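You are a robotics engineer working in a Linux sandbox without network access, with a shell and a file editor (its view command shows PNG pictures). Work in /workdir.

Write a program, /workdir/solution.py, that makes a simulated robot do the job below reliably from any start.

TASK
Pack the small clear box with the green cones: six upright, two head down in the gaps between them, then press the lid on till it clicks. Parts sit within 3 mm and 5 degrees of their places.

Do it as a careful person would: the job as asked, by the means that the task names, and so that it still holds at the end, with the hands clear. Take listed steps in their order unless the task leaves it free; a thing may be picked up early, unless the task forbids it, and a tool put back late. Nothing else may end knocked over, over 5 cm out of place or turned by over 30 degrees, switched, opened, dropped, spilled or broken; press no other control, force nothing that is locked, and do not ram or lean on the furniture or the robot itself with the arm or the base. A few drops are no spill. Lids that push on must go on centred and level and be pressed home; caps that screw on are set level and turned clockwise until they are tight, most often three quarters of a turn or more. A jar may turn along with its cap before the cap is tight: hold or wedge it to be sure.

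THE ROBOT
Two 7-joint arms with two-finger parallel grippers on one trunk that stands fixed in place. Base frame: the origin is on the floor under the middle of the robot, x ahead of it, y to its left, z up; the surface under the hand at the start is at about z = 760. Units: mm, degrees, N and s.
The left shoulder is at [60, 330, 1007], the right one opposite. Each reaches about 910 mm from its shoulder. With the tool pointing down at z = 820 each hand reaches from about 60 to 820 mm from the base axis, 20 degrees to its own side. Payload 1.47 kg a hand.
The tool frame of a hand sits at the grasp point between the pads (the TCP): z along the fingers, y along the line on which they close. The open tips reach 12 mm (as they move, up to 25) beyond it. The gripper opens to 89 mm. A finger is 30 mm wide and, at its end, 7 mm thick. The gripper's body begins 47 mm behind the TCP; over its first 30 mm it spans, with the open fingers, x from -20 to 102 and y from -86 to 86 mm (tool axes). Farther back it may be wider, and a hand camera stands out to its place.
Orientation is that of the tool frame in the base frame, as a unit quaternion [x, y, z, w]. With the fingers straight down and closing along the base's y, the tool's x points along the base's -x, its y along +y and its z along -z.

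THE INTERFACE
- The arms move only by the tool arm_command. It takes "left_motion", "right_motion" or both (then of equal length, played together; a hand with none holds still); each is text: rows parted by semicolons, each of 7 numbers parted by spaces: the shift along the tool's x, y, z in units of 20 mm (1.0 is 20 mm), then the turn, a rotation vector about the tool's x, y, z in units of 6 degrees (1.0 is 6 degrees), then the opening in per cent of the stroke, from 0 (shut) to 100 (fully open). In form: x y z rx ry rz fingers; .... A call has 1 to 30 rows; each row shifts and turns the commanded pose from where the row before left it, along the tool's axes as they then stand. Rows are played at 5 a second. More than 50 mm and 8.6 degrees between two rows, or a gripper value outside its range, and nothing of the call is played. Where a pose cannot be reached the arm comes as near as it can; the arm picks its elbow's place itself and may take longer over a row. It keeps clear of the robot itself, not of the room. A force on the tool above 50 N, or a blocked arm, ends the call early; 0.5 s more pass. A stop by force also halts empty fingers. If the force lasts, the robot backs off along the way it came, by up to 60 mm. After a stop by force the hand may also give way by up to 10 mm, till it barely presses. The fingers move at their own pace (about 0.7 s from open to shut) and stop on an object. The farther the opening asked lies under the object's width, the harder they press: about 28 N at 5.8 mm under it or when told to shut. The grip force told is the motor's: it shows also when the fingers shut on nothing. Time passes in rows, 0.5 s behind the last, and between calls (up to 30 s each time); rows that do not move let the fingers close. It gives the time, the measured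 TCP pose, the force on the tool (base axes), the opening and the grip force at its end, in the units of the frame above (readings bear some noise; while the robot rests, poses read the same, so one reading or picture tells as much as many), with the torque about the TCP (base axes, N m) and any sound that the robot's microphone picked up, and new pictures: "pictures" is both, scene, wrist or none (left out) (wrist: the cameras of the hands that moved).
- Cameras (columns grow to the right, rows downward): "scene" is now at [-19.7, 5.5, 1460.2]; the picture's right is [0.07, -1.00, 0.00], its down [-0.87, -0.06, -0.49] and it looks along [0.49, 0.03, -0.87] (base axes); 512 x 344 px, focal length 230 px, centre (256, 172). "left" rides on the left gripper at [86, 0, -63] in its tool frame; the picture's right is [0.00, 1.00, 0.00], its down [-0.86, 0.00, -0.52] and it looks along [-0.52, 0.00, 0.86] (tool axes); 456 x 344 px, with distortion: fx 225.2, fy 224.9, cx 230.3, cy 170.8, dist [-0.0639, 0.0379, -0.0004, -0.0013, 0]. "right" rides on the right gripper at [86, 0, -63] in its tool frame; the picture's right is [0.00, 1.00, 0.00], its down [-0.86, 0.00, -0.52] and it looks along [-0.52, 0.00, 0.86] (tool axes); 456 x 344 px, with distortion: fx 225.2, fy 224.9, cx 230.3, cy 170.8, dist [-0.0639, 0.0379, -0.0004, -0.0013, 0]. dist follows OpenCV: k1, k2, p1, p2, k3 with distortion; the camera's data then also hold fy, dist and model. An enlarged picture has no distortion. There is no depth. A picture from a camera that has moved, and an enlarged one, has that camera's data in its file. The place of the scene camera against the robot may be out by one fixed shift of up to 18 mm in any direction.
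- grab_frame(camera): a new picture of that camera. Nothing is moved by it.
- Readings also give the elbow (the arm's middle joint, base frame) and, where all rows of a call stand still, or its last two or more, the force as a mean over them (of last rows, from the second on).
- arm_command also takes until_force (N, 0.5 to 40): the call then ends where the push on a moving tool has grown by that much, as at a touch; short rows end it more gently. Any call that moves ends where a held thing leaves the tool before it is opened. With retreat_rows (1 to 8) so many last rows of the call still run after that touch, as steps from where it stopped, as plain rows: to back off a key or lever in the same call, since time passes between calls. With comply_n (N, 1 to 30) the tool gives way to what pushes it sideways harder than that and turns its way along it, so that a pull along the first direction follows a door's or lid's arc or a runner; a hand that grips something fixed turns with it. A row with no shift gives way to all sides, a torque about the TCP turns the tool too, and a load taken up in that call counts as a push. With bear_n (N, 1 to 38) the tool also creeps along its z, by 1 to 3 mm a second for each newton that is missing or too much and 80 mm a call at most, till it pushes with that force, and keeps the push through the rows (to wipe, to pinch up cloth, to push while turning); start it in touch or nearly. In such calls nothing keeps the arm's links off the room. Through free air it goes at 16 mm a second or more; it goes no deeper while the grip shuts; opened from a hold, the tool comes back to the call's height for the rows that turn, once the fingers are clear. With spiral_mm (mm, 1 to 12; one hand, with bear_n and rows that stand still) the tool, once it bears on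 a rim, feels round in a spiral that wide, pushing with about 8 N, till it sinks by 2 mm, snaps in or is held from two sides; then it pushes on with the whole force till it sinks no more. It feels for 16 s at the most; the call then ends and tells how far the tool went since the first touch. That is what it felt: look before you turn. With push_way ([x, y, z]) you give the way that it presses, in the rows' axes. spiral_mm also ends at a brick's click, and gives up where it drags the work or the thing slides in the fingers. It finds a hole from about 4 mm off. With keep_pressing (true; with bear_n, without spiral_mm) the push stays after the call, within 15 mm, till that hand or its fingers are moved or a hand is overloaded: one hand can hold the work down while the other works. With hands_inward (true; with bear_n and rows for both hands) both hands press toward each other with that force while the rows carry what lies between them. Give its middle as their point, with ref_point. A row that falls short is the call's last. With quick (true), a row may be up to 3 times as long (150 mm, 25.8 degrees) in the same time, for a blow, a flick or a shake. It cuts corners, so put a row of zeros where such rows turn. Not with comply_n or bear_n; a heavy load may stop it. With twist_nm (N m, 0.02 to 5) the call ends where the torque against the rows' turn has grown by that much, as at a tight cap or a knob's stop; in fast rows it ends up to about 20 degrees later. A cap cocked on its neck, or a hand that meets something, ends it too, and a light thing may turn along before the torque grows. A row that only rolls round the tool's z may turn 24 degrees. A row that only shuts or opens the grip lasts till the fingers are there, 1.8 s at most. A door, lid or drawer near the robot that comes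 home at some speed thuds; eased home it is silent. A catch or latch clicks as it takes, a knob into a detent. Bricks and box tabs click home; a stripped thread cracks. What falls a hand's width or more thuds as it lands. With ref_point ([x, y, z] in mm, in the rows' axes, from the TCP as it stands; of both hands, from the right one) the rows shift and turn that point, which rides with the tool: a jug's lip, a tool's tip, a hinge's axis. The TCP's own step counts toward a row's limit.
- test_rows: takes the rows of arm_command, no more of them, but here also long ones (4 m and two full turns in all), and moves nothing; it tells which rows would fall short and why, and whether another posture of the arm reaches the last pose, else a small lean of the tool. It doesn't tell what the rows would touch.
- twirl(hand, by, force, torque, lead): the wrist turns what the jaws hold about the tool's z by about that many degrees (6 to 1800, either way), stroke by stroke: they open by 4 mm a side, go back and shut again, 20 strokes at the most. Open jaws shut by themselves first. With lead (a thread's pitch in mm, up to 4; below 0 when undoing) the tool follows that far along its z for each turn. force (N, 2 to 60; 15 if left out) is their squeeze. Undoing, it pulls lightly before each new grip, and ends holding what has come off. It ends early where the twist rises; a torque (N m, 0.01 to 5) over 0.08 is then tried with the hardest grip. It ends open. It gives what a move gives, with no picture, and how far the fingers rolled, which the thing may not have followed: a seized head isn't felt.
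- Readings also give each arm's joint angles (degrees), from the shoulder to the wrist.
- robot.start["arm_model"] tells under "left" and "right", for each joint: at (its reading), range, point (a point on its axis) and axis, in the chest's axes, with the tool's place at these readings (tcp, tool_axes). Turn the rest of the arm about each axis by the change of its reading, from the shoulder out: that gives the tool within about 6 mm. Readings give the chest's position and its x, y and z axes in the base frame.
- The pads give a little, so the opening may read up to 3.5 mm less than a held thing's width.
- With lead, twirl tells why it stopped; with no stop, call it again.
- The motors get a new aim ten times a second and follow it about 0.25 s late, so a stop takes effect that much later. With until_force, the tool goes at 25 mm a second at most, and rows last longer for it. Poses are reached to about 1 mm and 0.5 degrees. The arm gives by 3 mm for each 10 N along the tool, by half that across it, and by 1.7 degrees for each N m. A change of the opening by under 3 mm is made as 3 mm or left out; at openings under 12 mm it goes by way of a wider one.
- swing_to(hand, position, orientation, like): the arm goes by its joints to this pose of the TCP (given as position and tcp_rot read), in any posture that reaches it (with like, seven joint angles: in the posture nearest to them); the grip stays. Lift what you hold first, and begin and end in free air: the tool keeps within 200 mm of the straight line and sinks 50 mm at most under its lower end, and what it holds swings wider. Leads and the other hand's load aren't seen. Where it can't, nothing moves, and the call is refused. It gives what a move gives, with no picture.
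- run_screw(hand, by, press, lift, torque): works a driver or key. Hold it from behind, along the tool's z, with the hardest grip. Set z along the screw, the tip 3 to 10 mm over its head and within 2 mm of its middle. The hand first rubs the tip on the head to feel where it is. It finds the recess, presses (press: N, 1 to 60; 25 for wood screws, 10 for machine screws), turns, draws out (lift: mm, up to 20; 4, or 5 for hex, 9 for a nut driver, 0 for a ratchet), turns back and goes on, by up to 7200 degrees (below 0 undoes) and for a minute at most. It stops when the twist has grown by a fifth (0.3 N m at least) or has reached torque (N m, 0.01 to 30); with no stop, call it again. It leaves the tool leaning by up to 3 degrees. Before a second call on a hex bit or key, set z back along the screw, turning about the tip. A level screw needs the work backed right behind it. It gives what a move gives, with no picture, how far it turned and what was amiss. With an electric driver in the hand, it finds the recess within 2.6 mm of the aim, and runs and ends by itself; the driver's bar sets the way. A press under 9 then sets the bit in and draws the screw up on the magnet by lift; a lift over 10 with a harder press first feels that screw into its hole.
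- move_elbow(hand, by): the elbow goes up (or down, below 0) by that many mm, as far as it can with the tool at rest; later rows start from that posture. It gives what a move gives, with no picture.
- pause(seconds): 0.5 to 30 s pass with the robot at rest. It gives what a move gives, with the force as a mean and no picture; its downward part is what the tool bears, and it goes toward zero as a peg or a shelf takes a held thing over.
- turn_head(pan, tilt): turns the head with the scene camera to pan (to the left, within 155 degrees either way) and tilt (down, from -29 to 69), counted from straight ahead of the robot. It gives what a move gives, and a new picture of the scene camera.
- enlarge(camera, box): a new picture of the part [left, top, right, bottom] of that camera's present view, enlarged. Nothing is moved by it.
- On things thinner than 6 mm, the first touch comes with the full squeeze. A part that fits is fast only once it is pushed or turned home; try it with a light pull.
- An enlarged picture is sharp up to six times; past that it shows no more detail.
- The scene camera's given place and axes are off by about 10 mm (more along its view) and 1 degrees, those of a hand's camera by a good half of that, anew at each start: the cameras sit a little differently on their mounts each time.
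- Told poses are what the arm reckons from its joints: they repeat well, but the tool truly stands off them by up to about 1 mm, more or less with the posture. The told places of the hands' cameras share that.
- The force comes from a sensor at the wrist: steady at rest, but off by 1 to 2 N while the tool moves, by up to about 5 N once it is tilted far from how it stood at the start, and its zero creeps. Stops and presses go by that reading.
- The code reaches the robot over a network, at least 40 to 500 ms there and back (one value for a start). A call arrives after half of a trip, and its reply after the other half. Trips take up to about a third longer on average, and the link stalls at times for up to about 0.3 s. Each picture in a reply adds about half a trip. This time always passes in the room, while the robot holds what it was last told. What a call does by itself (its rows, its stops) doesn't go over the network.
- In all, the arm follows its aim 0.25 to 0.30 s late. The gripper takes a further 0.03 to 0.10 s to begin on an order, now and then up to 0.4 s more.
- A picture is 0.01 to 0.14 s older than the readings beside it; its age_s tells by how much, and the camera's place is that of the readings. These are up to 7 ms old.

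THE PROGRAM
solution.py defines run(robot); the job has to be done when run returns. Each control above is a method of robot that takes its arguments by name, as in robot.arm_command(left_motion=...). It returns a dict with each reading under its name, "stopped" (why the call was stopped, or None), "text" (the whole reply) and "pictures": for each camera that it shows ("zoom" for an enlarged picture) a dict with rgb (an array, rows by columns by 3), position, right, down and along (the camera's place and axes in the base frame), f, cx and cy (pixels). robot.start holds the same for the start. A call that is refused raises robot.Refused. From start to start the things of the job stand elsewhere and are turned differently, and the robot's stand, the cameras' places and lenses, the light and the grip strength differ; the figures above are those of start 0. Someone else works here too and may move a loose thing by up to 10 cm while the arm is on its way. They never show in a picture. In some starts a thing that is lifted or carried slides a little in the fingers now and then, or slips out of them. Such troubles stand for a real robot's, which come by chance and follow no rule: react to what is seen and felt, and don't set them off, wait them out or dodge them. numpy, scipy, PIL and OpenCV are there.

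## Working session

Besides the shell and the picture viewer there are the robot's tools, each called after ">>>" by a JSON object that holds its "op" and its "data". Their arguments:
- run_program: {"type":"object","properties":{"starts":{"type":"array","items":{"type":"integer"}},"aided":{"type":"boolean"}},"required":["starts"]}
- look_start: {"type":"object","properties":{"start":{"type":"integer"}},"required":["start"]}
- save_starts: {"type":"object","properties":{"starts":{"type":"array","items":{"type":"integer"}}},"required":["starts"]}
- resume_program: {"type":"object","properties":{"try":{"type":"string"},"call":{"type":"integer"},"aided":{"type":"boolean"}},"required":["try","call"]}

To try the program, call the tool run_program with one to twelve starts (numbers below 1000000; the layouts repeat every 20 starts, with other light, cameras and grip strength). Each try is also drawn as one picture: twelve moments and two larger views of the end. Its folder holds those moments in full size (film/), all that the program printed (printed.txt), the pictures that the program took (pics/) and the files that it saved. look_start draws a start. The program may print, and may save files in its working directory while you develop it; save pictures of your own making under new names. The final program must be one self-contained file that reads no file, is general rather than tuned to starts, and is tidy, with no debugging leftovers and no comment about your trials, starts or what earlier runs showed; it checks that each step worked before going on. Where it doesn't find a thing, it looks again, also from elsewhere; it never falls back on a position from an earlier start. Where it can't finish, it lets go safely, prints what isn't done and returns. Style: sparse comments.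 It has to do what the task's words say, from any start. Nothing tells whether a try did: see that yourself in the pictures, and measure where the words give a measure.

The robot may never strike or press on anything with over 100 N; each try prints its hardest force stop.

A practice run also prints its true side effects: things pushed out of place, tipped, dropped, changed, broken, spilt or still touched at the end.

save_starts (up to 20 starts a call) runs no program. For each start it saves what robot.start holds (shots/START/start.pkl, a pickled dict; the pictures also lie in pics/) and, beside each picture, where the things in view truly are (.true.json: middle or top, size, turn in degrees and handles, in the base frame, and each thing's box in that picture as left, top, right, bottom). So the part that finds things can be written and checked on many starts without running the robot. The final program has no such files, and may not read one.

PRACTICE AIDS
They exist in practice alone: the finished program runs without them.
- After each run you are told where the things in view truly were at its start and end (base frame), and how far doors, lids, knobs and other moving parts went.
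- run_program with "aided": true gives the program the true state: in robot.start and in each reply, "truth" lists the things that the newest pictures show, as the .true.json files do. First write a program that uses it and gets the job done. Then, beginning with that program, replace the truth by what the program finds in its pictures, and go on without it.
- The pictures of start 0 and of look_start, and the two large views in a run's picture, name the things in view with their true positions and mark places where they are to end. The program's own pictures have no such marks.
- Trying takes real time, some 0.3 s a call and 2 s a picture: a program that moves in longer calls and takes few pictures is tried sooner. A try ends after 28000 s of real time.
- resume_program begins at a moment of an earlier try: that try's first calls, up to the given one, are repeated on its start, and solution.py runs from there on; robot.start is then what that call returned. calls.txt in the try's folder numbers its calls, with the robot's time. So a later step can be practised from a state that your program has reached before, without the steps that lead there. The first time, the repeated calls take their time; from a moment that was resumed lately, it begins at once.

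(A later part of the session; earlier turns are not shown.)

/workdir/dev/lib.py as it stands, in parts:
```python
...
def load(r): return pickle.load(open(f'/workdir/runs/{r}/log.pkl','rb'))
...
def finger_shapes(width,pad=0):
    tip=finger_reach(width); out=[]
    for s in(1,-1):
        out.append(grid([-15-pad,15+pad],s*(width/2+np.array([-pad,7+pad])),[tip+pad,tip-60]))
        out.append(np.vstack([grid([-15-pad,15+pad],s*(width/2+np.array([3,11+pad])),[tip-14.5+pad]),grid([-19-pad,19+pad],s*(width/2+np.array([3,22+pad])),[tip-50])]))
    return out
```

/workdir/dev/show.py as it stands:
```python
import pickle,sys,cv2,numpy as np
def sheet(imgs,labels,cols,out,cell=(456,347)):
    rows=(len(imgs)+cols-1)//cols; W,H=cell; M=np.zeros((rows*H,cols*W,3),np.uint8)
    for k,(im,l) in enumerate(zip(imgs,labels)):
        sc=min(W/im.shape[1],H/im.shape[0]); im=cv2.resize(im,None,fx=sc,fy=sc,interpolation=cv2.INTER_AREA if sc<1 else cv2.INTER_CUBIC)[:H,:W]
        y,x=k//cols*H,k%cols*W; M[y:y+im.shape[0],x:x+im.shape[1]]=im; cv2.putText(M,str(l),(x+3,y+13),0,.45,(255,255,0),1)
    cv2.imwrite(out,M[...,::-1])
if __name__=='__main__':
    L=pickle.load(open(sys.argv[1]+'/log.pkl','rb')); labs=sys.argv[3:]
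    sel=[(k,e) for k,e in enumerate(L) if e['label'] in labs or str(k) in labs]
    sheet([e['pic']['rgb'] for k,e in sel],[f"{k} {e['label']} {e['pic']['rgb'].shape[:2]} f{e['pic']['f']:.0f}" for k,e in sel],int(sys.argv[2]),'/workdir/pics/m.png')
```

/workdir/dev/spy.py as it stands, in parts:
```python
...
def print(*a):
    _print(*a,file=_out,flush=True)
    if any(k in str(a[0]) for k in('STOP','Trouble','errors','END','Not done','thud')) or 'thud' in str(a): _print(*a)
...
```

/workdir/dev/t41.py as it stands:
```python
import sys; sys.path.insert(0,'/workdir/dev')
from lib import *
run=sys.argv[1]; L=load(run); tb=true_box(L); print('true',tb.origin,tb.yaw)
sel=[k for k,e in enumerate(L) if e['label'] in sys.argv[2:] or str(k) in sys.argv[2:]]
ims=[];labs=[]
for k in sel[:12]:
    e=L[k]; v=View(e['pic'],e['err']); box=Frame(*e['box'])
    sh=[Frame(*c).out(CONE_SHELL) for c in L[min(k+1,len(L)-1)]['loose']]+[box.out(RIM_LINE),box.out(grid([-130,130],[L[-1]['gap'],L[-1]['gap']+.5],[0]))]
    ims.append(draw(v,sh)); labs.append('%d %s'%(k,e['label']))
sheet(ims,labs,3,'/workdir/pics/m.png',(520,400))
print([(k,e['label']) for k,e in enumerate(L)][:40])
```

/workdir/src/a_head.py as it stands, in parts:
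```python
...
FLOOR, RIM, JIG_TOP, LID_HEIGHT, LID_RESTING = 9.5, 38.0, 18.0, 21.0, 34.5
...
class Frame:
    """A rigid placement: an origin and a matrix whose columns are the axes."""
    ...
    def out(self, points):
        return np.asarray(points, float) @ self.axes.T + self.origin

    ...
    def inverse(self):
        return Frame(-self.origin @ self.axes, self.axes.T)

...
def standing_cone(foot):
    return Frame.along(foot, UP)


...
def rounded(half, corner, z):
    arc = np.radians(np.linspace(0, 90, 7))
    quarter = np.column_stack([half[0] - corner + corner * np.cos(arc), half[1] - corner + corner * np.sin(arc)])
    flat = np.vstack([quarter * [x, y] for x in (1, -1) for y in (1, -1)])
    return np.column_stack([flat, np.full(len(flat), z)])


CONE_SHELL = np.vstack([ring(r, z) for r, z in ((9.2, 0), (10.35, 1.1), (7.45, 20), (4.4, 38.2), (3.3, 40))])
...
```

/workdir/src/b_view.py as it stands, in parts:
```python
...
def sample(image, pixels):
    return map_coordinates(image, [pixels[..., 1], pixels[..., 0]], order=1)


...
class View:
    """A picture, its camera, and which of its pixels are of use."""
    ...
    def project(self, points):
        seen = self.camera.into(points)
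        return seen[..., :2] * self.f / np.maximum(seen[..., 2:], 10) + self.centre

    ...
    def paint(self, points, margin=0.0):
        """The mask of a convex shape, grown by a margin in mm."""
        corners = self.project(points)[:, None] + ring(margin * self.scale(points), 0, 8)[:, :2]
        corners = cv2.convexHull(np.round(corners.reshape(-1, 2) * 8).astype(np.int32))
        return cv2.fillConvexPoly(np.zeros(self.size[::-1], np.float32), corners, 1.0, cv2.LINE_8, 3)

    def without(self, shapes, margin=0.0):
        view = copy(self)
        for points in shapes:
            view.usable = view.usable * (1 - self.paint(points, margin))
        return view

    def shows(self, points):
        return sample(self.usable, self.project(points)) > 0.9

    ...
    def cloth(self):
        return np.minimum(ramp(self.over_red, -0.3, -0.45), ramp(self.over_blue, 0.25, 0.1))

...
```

>>> {"op": "run_program", "data": {"starts": [4,6,11,5,7,9,10,12,13,14,15,16], "aided": true}}

```text
start 4: the program ran to its end; ended at 316 s after 231 calls; force stops 0; side effects: none; picture: runs/015_start4/film.png
truly, at the start (base frame, mm): green incense cone middle [379.0, 37.0, 780.0], turned 86.0 degrees; green incense cone middle [411.0, 97.0, 780.0], turned 126.0 degrees; green incense cone middle [472.0, 20.0, 780.0], turned 157.0 degrees; green incense cone middle [460.0, 117.0, 780.0], turned -165.0 degrees; green incense cone middle [562.0, 135.0, 780.0], turned -137.0 degrees; green incense cone middle [463.0, 201.0, 780.0], turned -95.0 degrees; green incense cone middle [446.0, -94.0, 767.0], turned 108.0 degrees; green incense cone middle [500.0, -94.0, 767.0], turned 88.0 degrees; raised clear lid middle [570.0, -105.0, 770.0], turned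 -79.0 degrees; small clear box middle [547.0, 40.0, 783.0], turned -80.0 degrees; packing leaflet middle [708.0, 68.0, 893.0], turned -80.0 degrees
truly, at the end (base frame, mm): green incense cone middle [535.0, 39.0, 790.0], turned 85.0 degrees; green incense cone middle [531.0, 61.0, 790.0], turned 126.0 degrees; green incense cone middle [552.0, 66.0, 790.0], turned 158.0 degrees; green incense cone middle [561.0, 20.0, 790.0], turned -167.0 degrees; green incense cone middle [557.0, 43.0, 790.0], turned -138.0 degrees; green incense cone middle [538.0, 17.0, 790.0], turned -110.0 degrees; green incense cone middle [548.0, 32.0, 790.0], turned 85.0 degrees; green incense cone middle [544.0, 52.0, 790.0], turned 70.0 degrees; raised clear lid middle [546.0, 41.0, 803.0], turned -80.0 degrees
END off [0.5 0.2 2.  0.7 0.9 1.6 2.9 0.5] tilt [0, 0, 0, 0, 0, 0, 180, 179] z [790, 790, 790, 790, 790, 790, 790, 790] lid [(array([-0.6, -0.3, 43.6]), 0)]
errors [  2.3  19.1 -11.5  -0.5   0.8  -0.4] [array([ 5.5,  0.5,  1.4, -0. ,  0.3,  0.1]), array([0., 0., 0., 0., 0., 0.])] gap 66.0 real 399s

start 6: the program ran to its end; ended at 328 s after 228 calls; force stops 0; side effects: none; picture: runs/015_start6/film.png
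truly, at the start (base frame, mm): green incense cone middle [562.0, 42.0, 780.0], turned 110.0 degrees; green incense cone middle [582.0, 172.0, 780.0], turned 100.0 degrees; green incense cone middle [586.0, 86.0, 780.0], turned 151.0 degrees; green incense cone middle [537.0, 134.0, 780.0], turned -167.0 degrees; green incense cone middle [689.0, 115.0, 780.0], turned -116.0 degrees; green incense cone middle [669.0, 184.0, 780.0], turned -85.0 degrees; green incense cone middle [526.0, -76.0, 767.0], turned 87.0 degrees; green incense cone middle [576.0, -96.0, 767.0], turned 67.0 degrees; raised clear lid middle [659.0, -133.0, 770.0], turned -94.0 degrees; small clear box middle [667.0, 14.0, 783.0], turned -101.0 degrees; packing leaflet middle [828.0, -17.0, 893.0], turned -101.0 degrees
truly, at the end (base frame, mm): green incense cone middle [674.0, -11.0, 790.0], turned 110.0 degrees; green incense cone middle [653.0, -7.0, 790.0], turned 104.0 degrees; green incense cone middle [679.0, 11.0, 790.0], turned 152.0 degrees; green incense cone middle [656.0, 14.0, 790.0], turned -166.0 degrees; green incense cone middle [681.0, 33.0, 790.0], turned -131.0 degrees; green incense cone middle [660.0, 37.0, 790.0], turned -85.0 degrees; green incense cone middle [665.0, 3.0, 790.0], turned 48.0 degrees; green incense cone middle [668.0, 23.0, 790.0], turned 47.0 degrees; raised clear lid middle [667.0, 14.0, 803.0], turned -101.0 degrees
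END off [0.9 2.3 1.2 1.7 1.4 1.1 1.3 1.7] tilt [0, 0, 0, 0, 0, 0, 180, 180] z [790, 790, 790, 790, 790, 790, 790, 790] lid [(array([-0.8,  0.4, 44.1]), 0)]
errors [-10.7  10.4 -20.8  -0.9  -0.7   0.7] [array([-2.7,  0.9, -1.4, -0. , -0.3, -0. ]), array([0., 0., 0., 0., 0., 0.])] gap 67.0 real 382s

start 11: the program ran to its end; ended at 288 s after 218 calls; force stops 0; side effects: none; picture: runs/015_start11/film.png
truly, at the start (base frame, mm): green incense cone middle [589.0, 10.0, 780.0], turned 93.0 degrees; green incense cone middle [546.0, 82.0, 780.0], turned 146.0 degrees; green incense cone middle [573.0, 131.0, 780.0], turned -152.0 degrees; green incense cone middle [498.0, 126.0, 780.0], turned -162.0 degrees; green incense cone middle [625.0, 129.0, 780.0], turned -88.0 degrees; green incense cone middle [604.0, 215.0, 780.0], turned -60.0 degrees; green incense cone middle [635.0, -103.0, 767.0], turned 130.0 degrees; green incense cone middle [685.0, -83.0, 767.0], turned 110.0 degrees; raised clear lid middle [768.0, -93.0, 770.0], turned -58.0 degrees; small clear box middle [678.0, 59.0, 783.0], turned -58.0 degrees
truly, at the end (base frame, mm): green incense cone middle [667.0, 53.0, 790.0], turned 91.0 degrees; green incense cone middle [699.0, 46.0, 790.0], turned 147.0 degrees; green incense cone middle [687.0, 65.0, 790.0], turned -152.0 degrees; green incense cone middle [666.0, 54.0, 830.0], turned -148.0 degrees; green incense cone middle [675.0, 86.0, 790.0], turned -87.0 degrees; green incense cone middle [656.0, 73.0, 790.0], turned -60.0 degrees; green incense cone middle [635.0, -103.0, 767.0], turned 130.0 degrees; green incense cone middle [685.0, -83.0, 767.0], turned 110.0 degrees; raised clear lid middle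 [768.0, -93.0, 770.0], turned -58.0 degrees
Trouble: the cone met something on its way down
Trouble: the cone met something on its way down
Trouble: no cone was found for the next place
Trouble: no cone was found for the next place
Trouble: no cone was found for the next place
Trouble: no cone was found for the next place
END off [  1.2   0.9   0.8   2.3   1.2   0.4 144.1 116.8] tilt [0, 0, 0, 0, 0, 0, 99, 99] z [790, 790, 790, 830, 790, 790, 767, 767] lid [(array([176.9,  -5. ,  10.5]), 0)]
errors [12.  14.4 29.8 -0.2  0.1 -0.1] [array([ 4.7, -5.6,  4.7,  0.6, -0.2, -0.4]), array([0., 0., 0., 0., 0., 0.])] gap 67.0 real 385s

start 5: the program ran to its end; ended at 260 s after 184 calls; force stops 0; side effects: none; picture: runs/015_start5/film.png
truly, at the start (base frame, mm): green incense cone middle [479.0, 158.0, 780.0], turned 49.0 degrees; green incense cone middle [480.0, 228.0, 780.0], turned 149.0 degrees; green incense cone middle [467.0, 116.0, 780.0], turned 171.0 degrees; green incense cone middle [568.0, 203.0, 780.0], turned 164.0 degrees; green incense cone middle [453.0, 59.0, 780.0], turned -158.0 degrees; green incense cone middle [610.0, 192.0, 780.0], turned -132.0 degrees; green incense cone middle [432.0, -56.0, 767.0], turned 86.0 degrees; green incense cone middle [482.0, -77.0, 767.0], turned 66.0 degrees; raised clear lid middle [544.0, -139.0, 770.0], turned -90.0 degrees; small clear box middle [576.0, 30.0, 783.0], turned -102.0 degrees; packing leaflet middle [748.0, -5.0, 893.0], turned -103.0 degrees
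truly, at the end (base frame, mm): green incense cone middle [584.0, 4.0, 790.0], turned 49.0 degrees; green incense cone middle [566.0, 31.0, 790.0], turned 148.0 degrees; green incense cone middle [589.0, 25.0, 790.0], turned -105.0 degrees; green incense cone middle [571.0, 52.0, 790.0], turned -151.0 degrees; green incense cone middle [593.0, 47.0, 790.0], turned -157.0 degrees; green incense cone middle [635.0, 131.0, 767.0], turned -76.0 degrees; green incense cone middle [432.0, -56.0, 767.0], turned 86.0 degrees; green incense cone middle [482.0, -77.0, 767.0], turned 66.0 degrees; raised clear lid middle [544.0, -139.0, 770.0], turned -90.0 degrees
   [101 159s] STOP stopped in row 10 (left hand): the held thing left the tool; the commanded pose is now the
Trouble: the held thing left the fingers
Trouble: no cone was found for the next place
Trouble: no cone was found for the next place
Trouble: no cone was found for the next place
Trouble: no cone was found for the next place
Trouble: no cone was found for the next place
END off [  1.2   1.1   2.3   2.5   2.5  91.9 144.  116.6] tilt [0, 0, 0, 0, 0, 100, 99, 99] z [790, 790, 790, 790, 790, 767, 767, 767] lid [(array([171.4,   3.9,  10.5]), 0)]
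errors [-4.9 14.1 16.2  1.2 -0.3  0.4] [array([-4.6,  4.7, -0.8,  0.6,  0.4, -0.3]), array([0., 0., 0., 0., 0., 0.])] gap 79.0 real 321s

start 7: the program ran to its end; ended at 191 s after 140 calls; force stops 0; side effects: none; picture: runs/015_start7/film.png
truly, at the start (base frame, mm): green incense cone middle [343.0, 18.0, 780.0], turned 95.0 degrees; green incense cone middle [325.0, 67.0, 780.0], turned 120.0 degrees; green incense cone middle [308.0, 134.0, 780.0], turned 172.0 degrees; green incense cone middle [373.0, 126.0, 780.0], turned -145.0 degrees; green incense cone middle [424.0, 107.0, 780.0], turned -129.0 degrees; green incense cone middle [455.0, 161.0, 780.0], turned -68.0 degrees; green incense cone middle [293.0, -99.0, 767.0], turned 97.0 degrees; green incense cone middle [346.0, -109.0, 767.0], turned 77.0 degrees; raised clear lid middle [427.0, -131.0, 770.0], turned -99.0 degrees; packing leaflet middle [580.0, 12.0, 893.0], turned -91.0 degrees; small clear box middle [417.0, 14.0, 783.0], turned -91.0 degrees; short incense cone middle [667.0, -432.0, 832.0], turned 96.0 degrees; short incense cone middle [734.0, -374.0, 824.0], turned 60.0 degrees; short incense cone middle [708.0, -413.0, 819.0], turned 86.0 degrees; short incense cone middle [729.0, -388.0, 811.0], turned 109.0 degrees; short incense cone middle [725.0, -423.0, 817.0], turned -67.0 degrees
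truly, at the end (base frame, mm): green incense cone middle [428.0, 37.0, 790.0], turned 95.0 degrees; green incense cone middle [325.0, 67.0, 780.0], turned 120.0 degrees; green incense cone middle [308.0, 134.0, 780.0], turned 172.0 degrees; green incense cone middle [373.0, 126.0, 780.0], turned -145.0 degrees; green incense cone middle [424.0, 107.0, 780.0], turned -129.0 degrees; green incense cone middle [455.0, 161.0, 780.0], turned -68.0 degrees; green incense cone middle [293.0, -99.0, 767.0], turned 97.0 degrees; green incense cone middle [346.0, -109.0, 767.0], turned 77.0 degrees; raised clear lid middle [427.0, -131.0, 770.0], turned -99.0 degrees
Trouble: a cone is no longer where it was
Trouble: a cone is no longer where it was
Trouble: a cone is no longer where it was
Trouble: a cone is no longer where it was
Trouble: a cone is no longer where it was
Trouble: a cone is no longer where it was
END off [  0.5  85.7 137.2  94.4  70.  126.6 144.  116.5] tilt [0, 0, 0, 0, 0, 0, 99, 99] z [790, 780, 780, 780, 780, 780, 767, 767] lid [(array([145.2,  11.6,  10.4]), 0)]
errors [-3.7  3.9 -3.3  0.3  0.3  0.1] [array([ 1. , -1.4,  6.7,  0.5,  0.2, -0.5]), array([0., 0., 0., 0., 0., 0.])] gap 65.0 real 219s

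start 9: the program ran to its end; ended at 279 s after 182 calls; force stops 0; side effects: none; picture: runs/015_start9/film.png
truly, at the start (base frame, mm): green incense cone middle [251.0, 121.0, 780.0], turned 91.0 degrees; green incense cone middle [313.0, 104.0, 780.0], turned 137.0 degrees; green incense cone middle [309.0, 150.0, 780.0], turned -155.0 degrees; green incense cone middle [333.0, 208.0, 780.0], turned -140.0 degrees; green incense cone middle [320.0, 49.0, 780.0], turned -126.0 degrees; green incense cone middle [390.0, 222.0, 780.0], turned -90.0 degrees; green incense cone middle [324.0, -59.0, 767.0], turned 110.0 degrees; green incense cone middle [378.0, -57.0, 767.0], turned 90.0 degrees; raised clear lid middle [468.0, -37.0, 770.0], turned -80.0 degrees; packing leaflet middle [602.0, 120.0, 893.0], turned -77.0 degrees; small clear box middle [419.0, 79.0, 783.0], turned -78.0 degrees; short incense cone middle [798.0, -274.0, 819.0], turned 99.0 degrees; short incense cone middle [815.0, -230.0, 824.0], turned 73.0 degrees; short incense cone middle [813.0, -244.0, 811.0], turned 122.0 degrees; short incense cone middle [817.0, -280.0, 817.0], turned -54.0 degrees; short incense cone middle [837.0, -219.0, 807.0], turned 70.0 degrees
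truly, at the end (base frame, mm): green incense cone middle [403.0, 98.0, 790.0], turned 91.0 degrees; green incense cone middle [276.0, 122.0, 767.0], turned 128.0 degrees; green incense cone middle [425.0, 103.0, 790.0], turned -155.0 degrees; green incense cone middle [434.0, 59.0, 790.0], turned -139.0 degrees; green incense cone middle [408.0, 76.0, 790.0], turned -134.0 degrees; green incense cone middle [429.0, 81.0, 790.0], turned -105.0 degrees; green incense cone middle [324.0, -59.0, 767.0], turned 110.0 degrees; green incense cone middle [378.0, -57.0, 767.0], turned 90.0 degrees; raised clear lid middle [468.0, -37.0, 770.0], turned -80.0 degrees; small clear box middle [419.0, 79.0, 783.0], turned -78.0 degrees; packing leaflet middle [602.0, 120.0, 893.0], turned -77.0 degrees
   [42 74s] STOP stopped in row 4 (left hand): the held thing left the tool; the commanded pose is now the 
Trouble: the held thing left the fingers
Trouble: no cone was found for the next place
Trouble: no cone was found for the next place
Trouble: no cone was found for the next place
Trouble: no cone was found for the next place
Trouble: no cone was found for the next place
END off [  1.1 129.    1.    1.    0.7   1.3 143.6 116.4] tilt [0, 100, 0, 0, 0, 0, 99, 99] z [790, 767, 790, 790, 790, 790, 767, 767] lid [(array([123.7,  23.8,  10. ]), 0)]
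errors [-6.5  2.2 15.5  0.8  0.1 -0.4] [array([ 1.9, -7.5,  2.8,  0.5,  0.5, -0.1]), array([0., 0., 0., 0., 0., 0.])] gap 89.0 real 338s

start 10: the program ran to its end; ended at 318 s after 233 calls; force stops 0; side effects: none; picture: runs/015_start10/film.png
truly, at the start (base frame, mm): green incense cone middle [479.0, 22.0, 780.0], turned 64.0 degrees; green incense cone middle [401.0, 144.0, 780.0], turned 141.0 degrees; green incense cone middle [458.0, 139.0, 780.0], turned 151.0 degrees; green incense cone middle [399.0, 90.0, 780.0], turned 180.0 degrees; green incense cone middle [505.0, 137.0, 780.0], turned -139.0 degrees; green incense cone middle [593.0, 152.0, 780.0], turned -101.0 degrees; green incense cone middle [462.0, -87.0, 767.0], turned 109.0 degrees; green incense cone middle [516.0, -86.0, 767.0], turned 89.0 degrees; raised clear lid middle [619.0, -120.0, 770.0], turned -61.0 degrees; small clear box middle [560.0, 49.0, 783.0], turned -79.0 degrees
truly, at the end (base frame, mm): green incense cone middle [567.0, 75.0, 790.0], turned 64.0 degrees; green incense cone middle [553.0, 25.0, 790.0], turned 141.0 degrees; green incense cone middle [545.0, 71.0, 790.0], turned 150.0 degrees; green incense cone middle [549.0, 46.0, 790.0], turned 180.0 degrees; green incense cone middle [571.0, 52.0, 790.0], turned -140.0 degrees; green incense cone middle [575.0, 29.0, 790.0], turned -103.0 degrees; green incense cone middle [564.0, 39.0, 790.0], turned 68.0 degrees; green incense cone middle [559.0, 62.0, 790.0], turned 68.0 degrees; raised clear lid middle [560.0, 50.0, 803.0], turned -79.0 degrees
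END off [0.9 0.6 1.5 1.1 0.6 1.  1.8 1.7] tilt [0, 0, 0, 0, 0, 0, 180, 180] z [790, 790, 790, 790, 790, 790, 790, 790] lid [(array([-0.7, -0.1, 43.5]), 0)]
errors [ 4.3 12.1 12.1  0.7 -1.2  0.6] [array([ 4.8,  1.7, -2. ,  0.3,  0.2,  0.1]), array([0., 0., 0., 0., 0., 0.])] gap 88.0 real 398s

start 12: the program ran to its end; ended at 406 s after 227 calls; force stops 0; side effects: none; picture: runs/015_start12/film.png
truly, at the start (base frame, mm): green incense cone middle [550.0, -32.0, 780.0], turned 124.0 degrees; green incense cone middle [538.0, 56.0, 780.0], turned 116.0 degrees; green incense cone middle [592.0, 35.0, 780.0], turned 169.0 degrees; green incense cone middle [603.0, 129.0, 780.0], turned -111.0 degrees; green incense cone middle [665.0, 110.0, 780.0], turned -117.0 degrees; green incense cone middle [678.0, 191.0, 780.0], turned -47.0 degrees; green incense cone middle [606.0, -118.0, 767.0], turned 113.0 degrees; green incense cone middle [660.0, -114.0, 767.0], turned 93.0 degrees; raised clear lid middle [744.0, -77.0, 770.0], turned -62.0 degrees; small clear box middle [696.0, 24.0, 783.0], turned -75.0 degrees
truly, at the end (base frame, mm): green incense cone middle [681.0, 45.0, 790.0], turned -159.0 degrees; green incense cone middle [686.0, 22.0, 790.0], turned 114.0 degrees; green incense cone middle [708.0, 28.0, 790.0], turned 168.0 degrees; green incense cone middle [713.0, 6.0, 790.0], turned -110.0 degrees; green incense cone middle [702.0, 50.0, 790.0], turned -118.0 degrees; green incense cone middle [692.0, 1.0, 790.0], turned -91.0 degrees; green incense cone middle [699.0, 15.0, 790.0], turned 17.0 degrees; green incense cone middle [695.0, 36.0, 790.0], turned 46.0 degrees; raised clear lid middle [696.0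, 25.0, 803.0], turned -76.0 degrees
END off [2.6 1.5 1.3 0.9 1.1 2.3 1.7 2.2] tilt [0, 0, 0, 0, 0, 0, 180, 180] z [790, 790, 790, 790, 790, 790, 790, 790] lid [(array([-0.4,  0.4, 42.4]), 0)]
errors [-1.8 14.6  4.4  0.3 -0.3 -0.4] [array([-1.9,  4.5, -0.5,  0.2,  0.4, -0.6]), array([0., 0., 0., 0., 0., 0.])] gap 75.0 real 449s

start 13: the program ran to its end; ended at 342 s after 224 calls; force stops 0; side effects: none; picture: runs/015_start13/film.png
truly, at the start (base frame, mm): green incense cone middle [286.0, 141.0, 780.0], turned 61.0 degrees; green incense cone middle [239.0, 204.0, 780.0], turned 145.0 degrees; green incense cone middle [335.0, 49.0, 780.0], turned 140.0 degrees; green incense cone middle [253.0, 71.0, 780.0], turned -145.0 degrees; green incense cone middle [358.0, 134.0, 780.0], turned -79.0 degrees; green incense cone middle [428.0, 147.0, 780.0], turned -47.0 degrees; green incense cone middle [302.0, -78.0, 767.0], turned 102.0 degrees; green incense cone middle [356.0, -83.0, 767.0], turned 82.0 degrees; raised clear lid middle [436.0, -102.0, 770.0], turned -82.0 degrees; packing leaflet middle [582.0, 59.0, 893.0], turned -86.0 degrees; small clear box middle [415.0, 46.0, 783.0], turned -86.0 degrees; short incense cone middle [705.0, -376.0, 832.0], turned 101.0 degrees; short incense cone middle [744.0, -354.0, 819.0], turned 91.0 degrees; short incense cone middle [763.0, -326.0, 811.0], turned 114.0 degrees; short incense cone middle [795.0, -303.0, 824.0], turned 127.0 degrees; short incense cone middle [790.0, -305.0, 807.0], turned 63.0 degrees
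truly, at the end (base frame, mm): green incense cone middle [402.0, 68.0, 790.0], turned 62.0 degrees; green incense cone middle [404.0, 22.0, 790.0], turned 148.0 degrees; green incense cone middle [424.0, 70.0, 790.0], turned 140.0 degrees; green incense cone middle [403.0, 45.0, 790.0], turned -145.0 degrees; green incense cone middle [428.0, 24.0, 790.0], turned -79.0 degrees; green incense cone middle [426.0, 47.0, 790.0], turned -52.0 degrees; green incense cone middle [415.0, 35.0, 790.0], turned 94.0 degrees; green incense cone middle [413.0, 57.0, 790.0], turned 96.0 degrees; raised clear lid middle [415.0, 46.0, 803.0], turned -86.0 degrees; small clear box middle [415.0, 46.0, 783.0], turned -86.0 degrees
END off [0.2 1.2 0.9 0.6 0.2 0.5 0.9 1.3] tilt [0, 0, 0, 0, 0, 0, 180, 180] z [790, 790, 790, 790, 790, 790, 790, 790] lid [(array([ 0.,  0., 43.]), 0)]
errors [-3.   1.4 20.9  0.8  0.4  0.5] [array([ 1.6,  2.8,  1.4, -0.4,  0.3, -0.3]), array([0., 0., 0., 0., 0., 0.])] gap 68.0 real 424s

start 14: the program ran to its end; ended at 402 s after 237 calls; force stops 0; side effects: none; picture: runs/015_start14/film.png
truly, at the start (base frame, mm): green incense cone middle [458.0, 47.0, 780.0], turned 142.0 degrees; green incense cone middle [533.0, -16.0, 780.0], turned 128.0 degrees; green incense cone middle [525.0, 75.0, 780.0], turned -174.0 degrees; green incense cone middle [515.0, 142.0, 780.0], turned -128.0 degrees; green incense cone middle [572.0, 89.0, 780.0], turned -106.0 degrees; green incense cone middle [553.0, 168.0, 780.0], turned -14.0 degrees; green incense cone middle [629.0, -131.0, 767.0], turned 133.0 degrees; green incense cone middle [678.0, -108.0, 767.0], turned 113.0 degrees; raised clear lid middle [746.0, -58.0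, 770.0], turned -48.0 degrees; small clear box middle [663.0, 34.0, 783.0], turned -55.0 degrees; packing leaflet middle [796.0, 128.0, 893.0], turned -55.0 degrees
truly, at the end (base frame, mm): green incense cone middle [667.0, 9.0, 790.0], turned -173.0 degrees; green incense cone middle [672.0, 41.0, 790.0], turned 176.0 degrees; green incense cone middle [685.0, 22.0, 790.0], turned -174.0 degrees; green incense cone middle [654.0, 26.0, 790.0], turned -127.0 degrees; green incense cone middle [658.0, 58.0, 790.0], turned -91.0 degrees; green incense cone middle [640.0, 47.0, 790.0], turned -57.0 degrees; green incense cone middle [669.0, 26.0, 790.0], turned 36.0 degrees; green incense cone middle [657.0, 43.0, 790.0], turned 36.0 degrees; raised clear lid middle [662.0, 34.0, 803.0], turned -55.0 degrees
END off [1.1 1.  0.7 1.  0.8 1.8 2.1 1.2] tilt [0, 0, 0, 0, 0, 0, 180, 180] z [790, 790, 790, 790, 790, 790, 790, 790] lid [(array([-0.9, -0. , 43.8]), 0)]
errors [ 6.   2.  15.8 -0.7 -0.2  0.6] [array([ 3.8,  1.9,  2.9, -0.1, -0.1, -0.9]), array([0., 0., 0., 0., 0., 0.])] gap 66.0 real 458s

start 15: the program ran to its end; ended at 331 s after 226 calls; force stops 0; side effects: none; picture: runs/015_start15/film.png
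truly, at the start (base frame, mm): green incense cone middle [539.0, -62.0, 780.0], turned 146.0 degrees; green incense cone middle [462.0, 24.0, 780.0], turned 176.0 degrees; green incense cone middle [493.0, 71.0, 780.0], turned -140.0 degrees; green incense cone middle [498.0, -15.0, 780.0], turned -95.0 degrees; green incense cone middle [566.0, 155.0, 780.0], turned -47.0 degrees; green incense cone middle [535.0, 122.0, 780.0], turned 3.0 degrees; green incense cone middle [665.0, -89.0, 767.0], turned 154.0 degrees; green incense cone middle [702.0, -50.0, 767.0], turned 134.0 degrees; raised clear lid middle [778.0, -23.0, 770.0], turned -39.0 degrees; packing leaflet middle [727.0, 213.0, 893.0], turned -34.0 degrees; small clear box middle [637.0, 76.0, 783.0], turned -34.0 degrees
truly, at the end (base frame, mm): green incense cone middle [630.0, 66.0, 790.0], turned 146.0 degrees; green incense cone middle [649.0, 53.0, 790.0], turned 177.0 degrees; green incense cone middle [662.0, 72.0, 790.0], turned -141.0 degrees; green incense cone middle [611.0, 80.0, 790.0], turned -95.0 degrees; green incense cone middle [624.0, 98.0, 790.0], turned -17.0 degrees; green incense cone middle [643.0, 85.0, 790.0], turned 3.0 degrees; green incense cone middle [645.0, 69.0, 790.0], turned 56.0 degrees; green incense cone middle [629.0, 82.0, 790.0], turned 55.0 degrees; raised clear lid middle [636.0, 76.0, 803.0], turned -34.0 degrees
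END off [1.7 2.1 2.1 0.9 1.3 1.7 2.6 1.7] tilt [0, 0, 0, 0, 0, 0, 180, 180] z [790, 790, 790, 790, 790, 790, 790, 790] lid [(array([-0.7, -1.6, 42.7]), 0)]
errors [-2.5  4.1 19.3 -0.5  0.1 -0.9] [array([ 3.6, -0.7, -5.1, -0.7,  0.2,  0.4]), array([0., 0., 0., 0., 0., 0.])] gap 65.0 real 405s

start 16: the program ran to its end; ended at 399 s after 224 calls; force stops 0; side effects: none; picture: runs/015_start16/film.png
truly, at the start (base frame, mm): green incense cone middle [269.0, 100.0, 780.0], turned 80.0 degrees; green incense cone middle [329.0, 63.0, 780.0], turned 131.0 degrees; green incense cone middle [331.0, 111.0, 780.0], turned 172.0 degrees; green incense cone middle [397.0, 175.0, 780.0], turned 177.0 degrees; green incense cone middle [397.0, 131.0, 780.0], turned -148.0 degrees; green incense cone middle [439.0, 174.0, 780.0], turned -103.0 degrees; green incense cone middle [306.0, -108.0, 767.0], turned 98.0 degrees; green incense cone middle [359.0, -118.0, 767.0], turned 78.0 degrees; raised clear lid middle [434.0, -118.0, 770.0], turned -73.0 degrees; packing leaflet middle [592.0, 4.0, 893.0], turned -90.0 degrees; small clear box middle [429.0, 6.0, 783.0], turned -90.0 degrees; short incense cone middle [682.0, -439.0, 832.0], turned 96.0 degrees; short incense cone middle [748.0, -381.0, 824.0], turned 60.0 degrees; short incense cone middle [723.0, -421.0, 819.0], turned 86.0 degrees
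truly, at the end (base frame, mm): green incense cone middle [416.0, -17.0, 790.0], turned 80.0 degrees; green incense cone middle [438.0, 28.0, 790.0], turned 131.0 degrees; green incense cone middle [416.0, 7.0, 790.0], turned 168.0 degrees; green incense cone middle [416.0, 29.0, 790.0], turned 161.0 degrees; green incense cone middle [439.0, 5.0, 790.0], turned -72.0 degrees; green incense cone middle [439.0, -18.0, 790.0], turned -102.0 degrees; green incense cone middle [427.0, -3.0, 790.0], turned 90.0 degrees; green incense cone middle [427.0, 18.0, 790.0], turned 89.0 degrees; raised clear lid middle [428.0, 6.0, 803.0], turned -90.0 degrees
END off [1.1 2.3 1.8 1.3 1.3 1.2 3.3 1.9] tilt [0, 0, 0, 0, 0, 0, 180, 180] z [790, 790, 790, 790, 790, 790, 790, 790] lid [(array([-0.4, -0.7, 43.1]), 0)]
errors [ 1.2 13.3  7.3  0.2 -1.1  0.7] [array([-3.3,  2.3, -5.8,  0.1,  0.2, -0.1]), array([0., 0., 0., 0., 0., 0.])] gap 66.0 real 452s
```

```bash
cd /workdir && grep -E "put|Trouble" runs/015_start11/report.txt | cut -c1-150; grep -E "load" runs/015_start11/report.txt | tail -12| cut -c1-150; python dev/t41.py 015_start7 take_cone 10 11 12 13 >/dev/null
```

```text
[48 77s] put True [-0.3 -0.5  3.2 -0.  -0.3 -0.1] pose left [32.2 -0.9]
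[54 86s] put True [ 0.2 -0.1  2.7 -0.   0.  -0.1] pose left [32.2  0.1]
[60 95s] put True [ 0.9 -0.   2.3 -0.  -0.1 -0.1] pose left [32.2  0.1]
[79 119s] put False [ 0.7  0.1  0.4 -0.1 -0.2 -0.1] pose left [32.  -0.4]
[98 145s] put False [-0.3 -0.5  0.7  0.1  0.1  0.1] pose left [32.2  8.7]
[117 169s] put False [ 0.  -0.2  0.8 -0.1  0.2 -0.1] pose left [32. -0.]
[136 195s] put True [ 0.4  0.1  3.2 -0.  -0.1 -0.3] pose left [32.2 -1.3]
[142 203s] put True [ 0.2 -0.1  3.4 -0.   0.1  0.1] pose left [32.2 -1.2]
[148 211s] put True [ 0.3  0.2  3.2 -0.   0.1  0.1] pose left [32.2 -1.2]
Trouble: the cone met something on its way down
[175 248s] put True [ 0.1  0.2 43.   0.1  0.2 -0.2] pose left [32.3  0.4]
[180 253s] put True [ 0.1  0.1 43.2  0.1 -0.2 -0.1] pose left [32.3 -0. ]
[185 258s] put True [ 0.6 -0.6 43.4  0.1 -0.2 -0.1] pose left [32.3 -0. ]
Trouble: the cone met something on its way down
Trouble: no cone was found for the next place
Trouble: no cone was found for the next place
Trouble: no cone was found for the next place
Trouble: no cone was found for the next place
[93 137s] load w9.9/26N moved [ 0.4 -0.2  0. ] lean 1.1 ag 0.99 truth-est [ 0.6  0.3 -0.9] tilt 1 est 1
[95 140s] load w9.9/25N moved [-0.  0. -0.] lean 0.2 ag 0.73 truth-est [ 0.5  0.  -1.2] tilt 1 est 1
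[112 161s] load w10.8/26N moved [ 0.1 -0.3 -0.1] lean 0.2 ag 0.72 truth-est [0.7 0.8 0.2] tilt 1 est 0
[114 164s] load w10.8/26N moved [-0.1 -0.  -0.1] lean 0.1 ag 0.38 truth-est [ 0.4  0.9 -0.3] tilt 1 est 0
[131 186s] load w10.8/26N moved [ 0.3 -0.   0.2] lean 1.2 ag 0.94 truth-est [-0.4  0.6 -1. ] tilt 0 est 1
[133 190s] load w10.8/26N moved [0.1 0.2 0. ] lean -0.1 ag 0.36 truth-est [ 0.4  0.1 -1. ] tilt 1 est 0
[139 198s] load w10.8/26N moved [0.1 0.2 0. ] lean -0.1 ag 0.38 truth-est [ 0.6  0.2 -0.7] tilt 1 est 0
[145 206s] load w10.8/27N moved [0.1 0.2 0. ] lean -0.1 ag 0.40 truth-est [ 0.6  0.3 -0.2] tilt 1 est 0
[171 242s] load w10.8/26N moved [-0.2 -0.3  0.1] lean -0.2 ag 0.93 truth-est [ 0.5  0.5 -1.3] tilt 1 est 1
[173 246s] load w9.6/26N moved [0.4 0.5 0.3] lean -0.4 ag 0.37 truth-est [0.1 0.4 1.2] tilt 0 est 0
[178 251s] load w9.6/26N moved [0.3 0.7 0.3] lean -0.2 ag 0.35 truth-est [ 0.2 -0.4  1.5] tilt 2 est 1
[183 255s] load w9.6/27N moved [0.3 0.8 0.3] lean -0.3 ag 0.33 truth-est [0.4 0.2 1.8] tilt 2 est 1
```

View /workdir/pics/m.png

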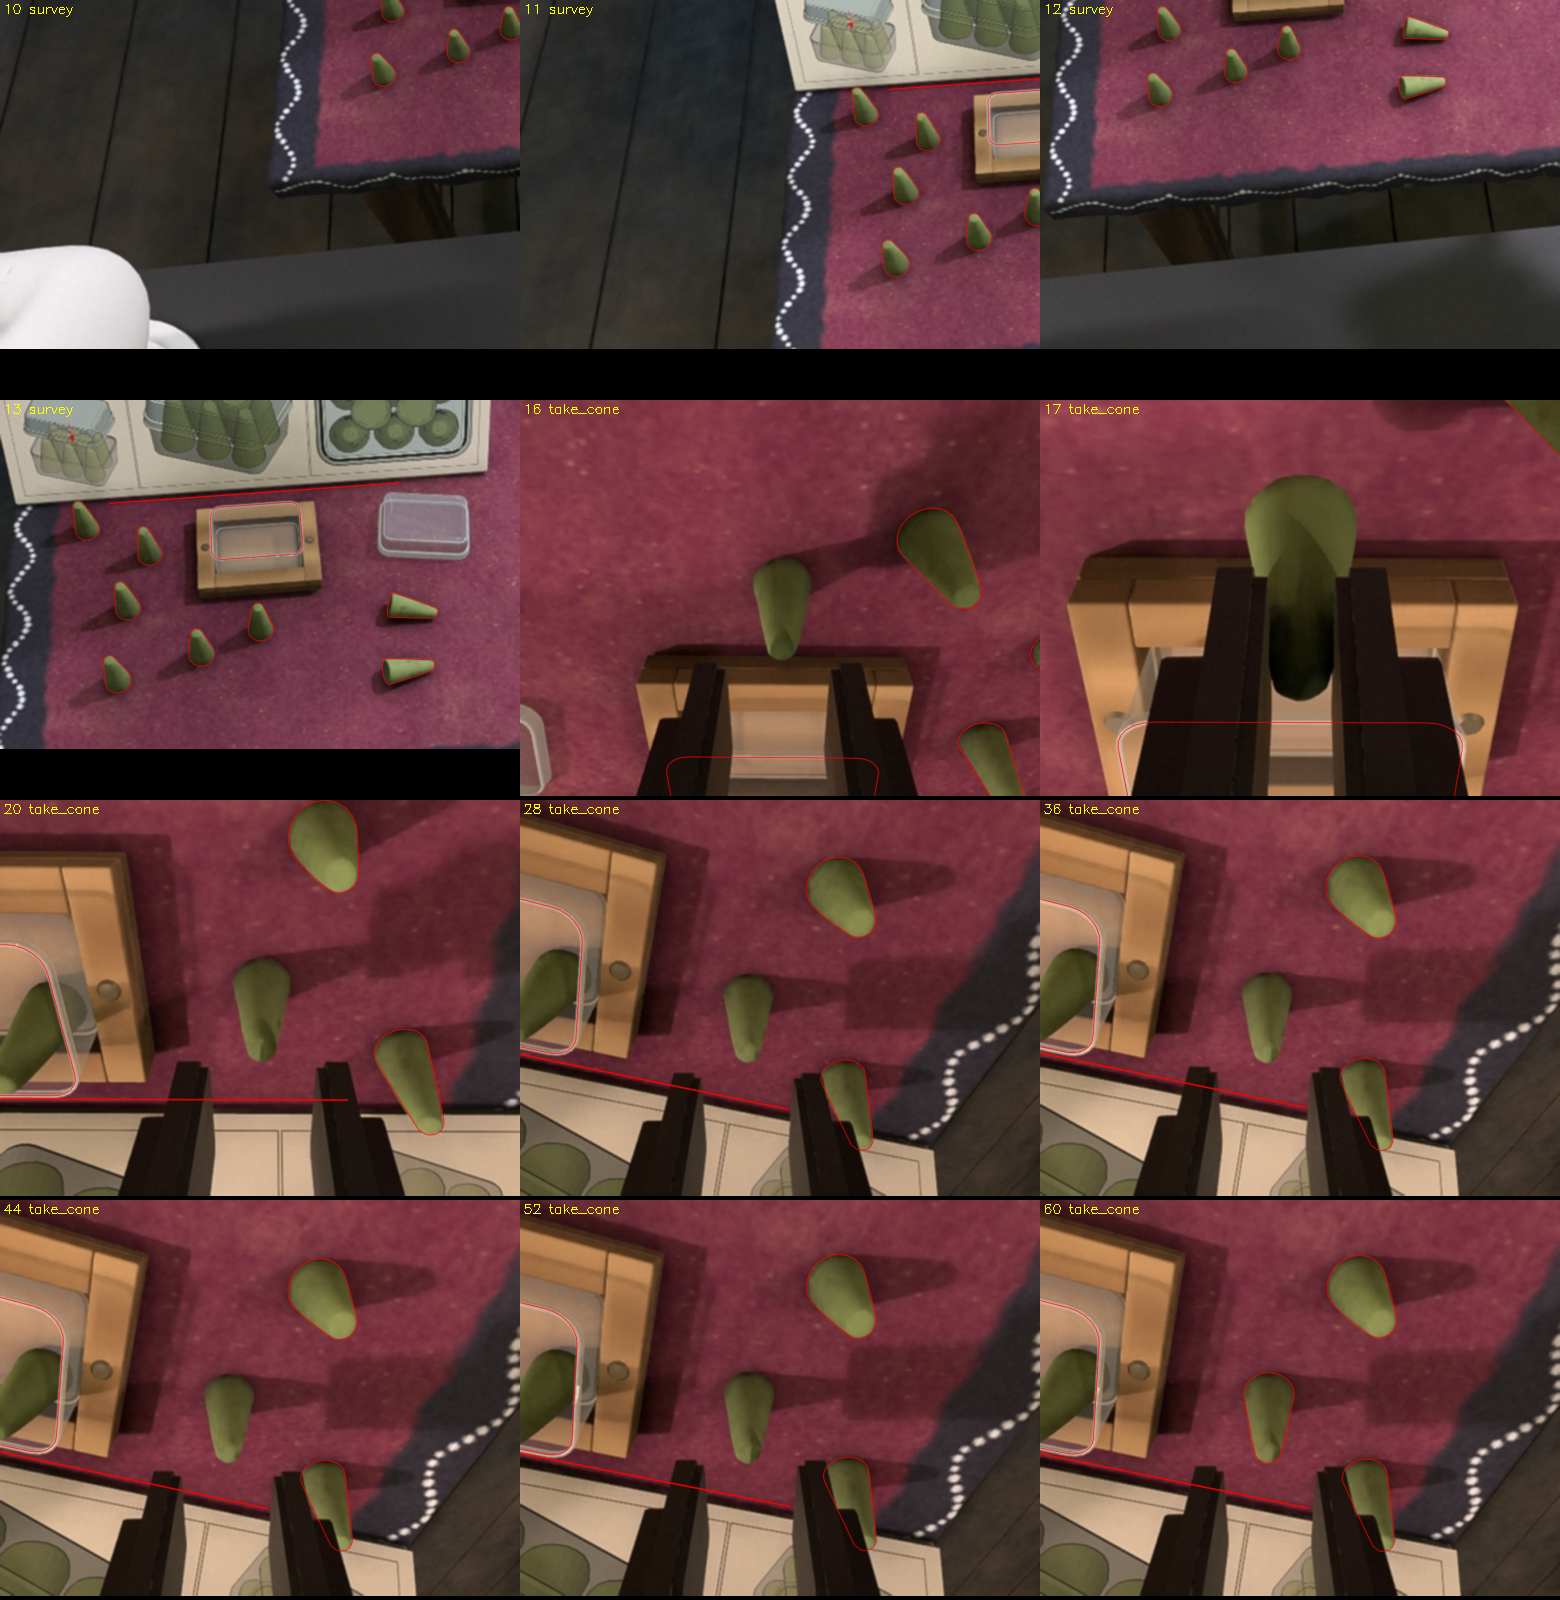

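```bash
cd /workdir && cat > dev/t44.py <<'E'
import sys; sys.path.insert(0,'/workdir/dev')
from lib import *
runs=sorted(glob.glob('/workdir/runs/01[345]_*'))
for r in runs:
    run=os.path.basename(r); L=load(run)
    for cam in('scene','left'):
        C=[];W=[];K=[];Pl=[]
        for e in L:
            if e['cam']!=cam or e['box'] is None or e['label'] not in('take_cone','survey','inspect') or e['load'] is not None: continue
            v=View(e['pic'],e['err'])
            if cam=='left': v=v.without([(v.told*Frame(*e['mount']).inverse()).out(s) for s in finger_shapes(e['width'],3)])
            cl=v.cloth()>.5
            if cl.sum()<3000: continue
            ref=np.array([np.median(v.over_red[cl]),np.median(v.over_blue[cl])]); K.append(ref)
            box=Frame(*e['box'])
            for t in e['truth'] or []:
                if 'green' in t['name'] and t['tilt']==0 and t['centre'][2]==780:
                    f=standing_cone([*t['centre'][:2],760]); m=(v.paint(f.out(CONE_SHELL*[.5,.5,.85]+[0,0,3]))*v.usable)>.5
                    if m.sum()>60: C.append([np.percentile(v.over_red[m],20),np.percentile(v.over_blue[m],20),np.median(v.rgb[...,1][m])])
            P=box.out(rounded((46,35),1,JIG_TOP)); ok=v.shows(P)
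            if ok.sum()>10: W.append([np.percentile(sample(v.over_red,v.project(P))[ok],70),np.median(sample(v.over_blue,v.project(P))[ok])])
        if C and W:
            C=np.array(C);print(run,cam[0],'cloth',np.median(K,0),'cone r10/50',np.percentile(C[:,0],[5,50]),'b',np.percentile(C[:,1],[5,50]),'wood',np.median(W,0),'max r %.2f'%np.percentile(np.array(W)[:,0],85))
E
python dev/t44.py
```

```text
013_start0 s cloth [-0.63 -0.21] cone r10/50 [0.06 0.1 ] b [0.48 0.5 ] wood [-0.19  0.38] max r -0.19
013_start0 l cloth [-0.61 -0.23] cone r10/50 [0.08 0.11] b [0.43 0.46] wood [-0.18  0.35] max r -0.17
014_start1 s cloth [-0.62 -0.21] cone r10/50 [0.06 0.1 ] b [0.43 0.46] wood [-0.19  0.36] max r -0.19
014_start1 l cloth [-0.66 -0.18] cone r10/50 [0.04 0.07] b [0.48 0.52] wood [-0.23  0.39] max r -0.22
014_start11 s cloth [-0.56 -0.21] cone r10/50 [-0.63 -0.57] b [-0.26 -0.21] wood [-0.21  0.04] max r 0.06
014_start11 l cloth [-0.62 -0.2 ] cone r10/50 [0.08 0.12] b [0.43 0.48] wood [-0.19  0.39] max r -0.18
014_start2 s cloth [-0.55 -0.29] cone r10/50 [0.13 0.17] b [0.39 0.41] wood [-0.12  0.31] max r -0.11
014_start2 l cloth [-0.61 -0.25] cone r10/50 [0.08 0.12] b [0.39 0.45] wood [-0.17  0.31] max r -0.16
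014_start8 s cloth [-0.66 -0.17] cone r10/50 [0.03 0.06] b [0.51 0.55] wood [-0.21  0.4 ] max r -0.20
014_start8 l cloth [-0.63 -0.19] cone r10/50 [0.07 0.1 ] b [0.43 0.47] wood [-0.2   0.39] max r -0.20
015_start10 s cloth [-0.61 -0.23] cone r10/50 [0.08 0.11] b [0.46 0.5 ] wood [-0.18  0.35] max r -0.18
015_start10 l cloth [-0.61 -0.22] cone r10/50 [0.08 0.12] b [0.45 0.49] wood [-0.18  0.36] max r -0.18
015_start11 s cloth [-0.56 -0.21] cone r10/50 [0.12 0.15] b [0.51 0.57] wood [-0.13  0.37] max r -0.10
015_start11 l cloth [-0.62 -0.19] cone r10/50 [0.08 0.11] b [0.48 0.56] wood [-0.18  0.4 ] max r -0.18
015_start12 s cloth [-0.61 -0.22] cone r10/50 [0.08 0.11] b [0.48 0.5 ] wood [-0.18  0.36] max r -0.17
015_start12 l cloth [-0.62 -0.22] cone r10/50 [0.08 0.13] b [0.4  0.42] wood [-0.19  0.37] max r -0.18
015_start13 s cloth [-0.68 -0.17] cone r10/50 [0.   0.04] b [0.51 0.54] wood [-0.25  0.43] max r -0.25
015_start13 l cloth [-0.66 -0.19] cone r10/50 [0.02 0.06] b [0.47 0.52] wood [-0.22  0.39] max r -0.22
015_start14 s cloth [-0.64 -0.16] cone r10/50 [0.04 0.07] b [0.5  0.53] wood [-0.21  0.4 ] max r -0.20
015_start14 l cloth [-0.64 -0.17] cone r10/50 [0.07 0.1 ] b [0.49 0.51] wood [-0.21  0.41] max r -0.21
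015_start15 s cloth [-0.67 -0.18] cone r10/50 [0.01 0.04] b [0.51 0.54] wood [-0.25  0.4 ] max r -0.24
015_start15 l cloth [-0.66 -0.19] cone r10/50 [0.05 0.07] b [0.5  0.54] wood [-0.24  0.38] max r -0.23
015_start16 s cloth [-0.58 -0.23] cone r10/50 [0.11 0.14] b [0.44 0.47] wood [-0.16  0.36] max r -0.15
015_start16 l cloth [-0.61 -0.19] cone r10/50 [0.09 0.12] b [0.46 0.5 ] wood [-0.17  0.39] max r -0.17
015_start4 s cloth [-0.55 -0.28] cone r10/50 [0.14 0.17] b [0.39 0.45] wood [-0.13  0.29] max r -0.12
015_start4 l cloth [-0.62 -0.23] cone r10/50 [0.05 0.09] b [0.42 0.46] wood [-0.19  0.34] max r -0.19
015_start5 s cloth [-0.62 -0.24] cone r10/50 [0.07 0.11] b [0.42 0.45] wood [-0.18  0.32] max r -0.17
015_start5 l cloth [-0.61 -0.26] cone r10/50 [0.08 0.12] b [0.39 0.42] wood [-0.17  0.33] max r -0.17
015_start6 s cloth [-0.58 -0.23] cone r10/50 [0.12 0.14] b [0.45 0.47] wood [-0.15  0.35] max r -0.15
015_start6 l cloth [-0.62 -0.22] cone r10/50 [0.09 0.14] b [0.43 0.45] wood [-0.18  0.37] max r -0.18
015_start7 s cloth [-0.64 -0.24] cone r10/50 [0.06 0.07] b [0.42 0.46] wood [-0.21  0.34] max r -0.20
015_start7 l cloth [-0.76 -0.16] cone r10/50 [-0.07 -0.06] b [0.47 0.51] wood [-0.31  0.42] max r -0.31
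015_start9 s cloth [-0.59 -0.25] cone r10/50 [0.09 0.11] b [0.43 0.48] wood [-0.16  0.34] max r -0.15
015_start9 l cloth [-0.64 -0.24] cone r10/50 [0.06 0.08] b [0.43 0.45] wood [-0.19  0.32] max r -0.19
```

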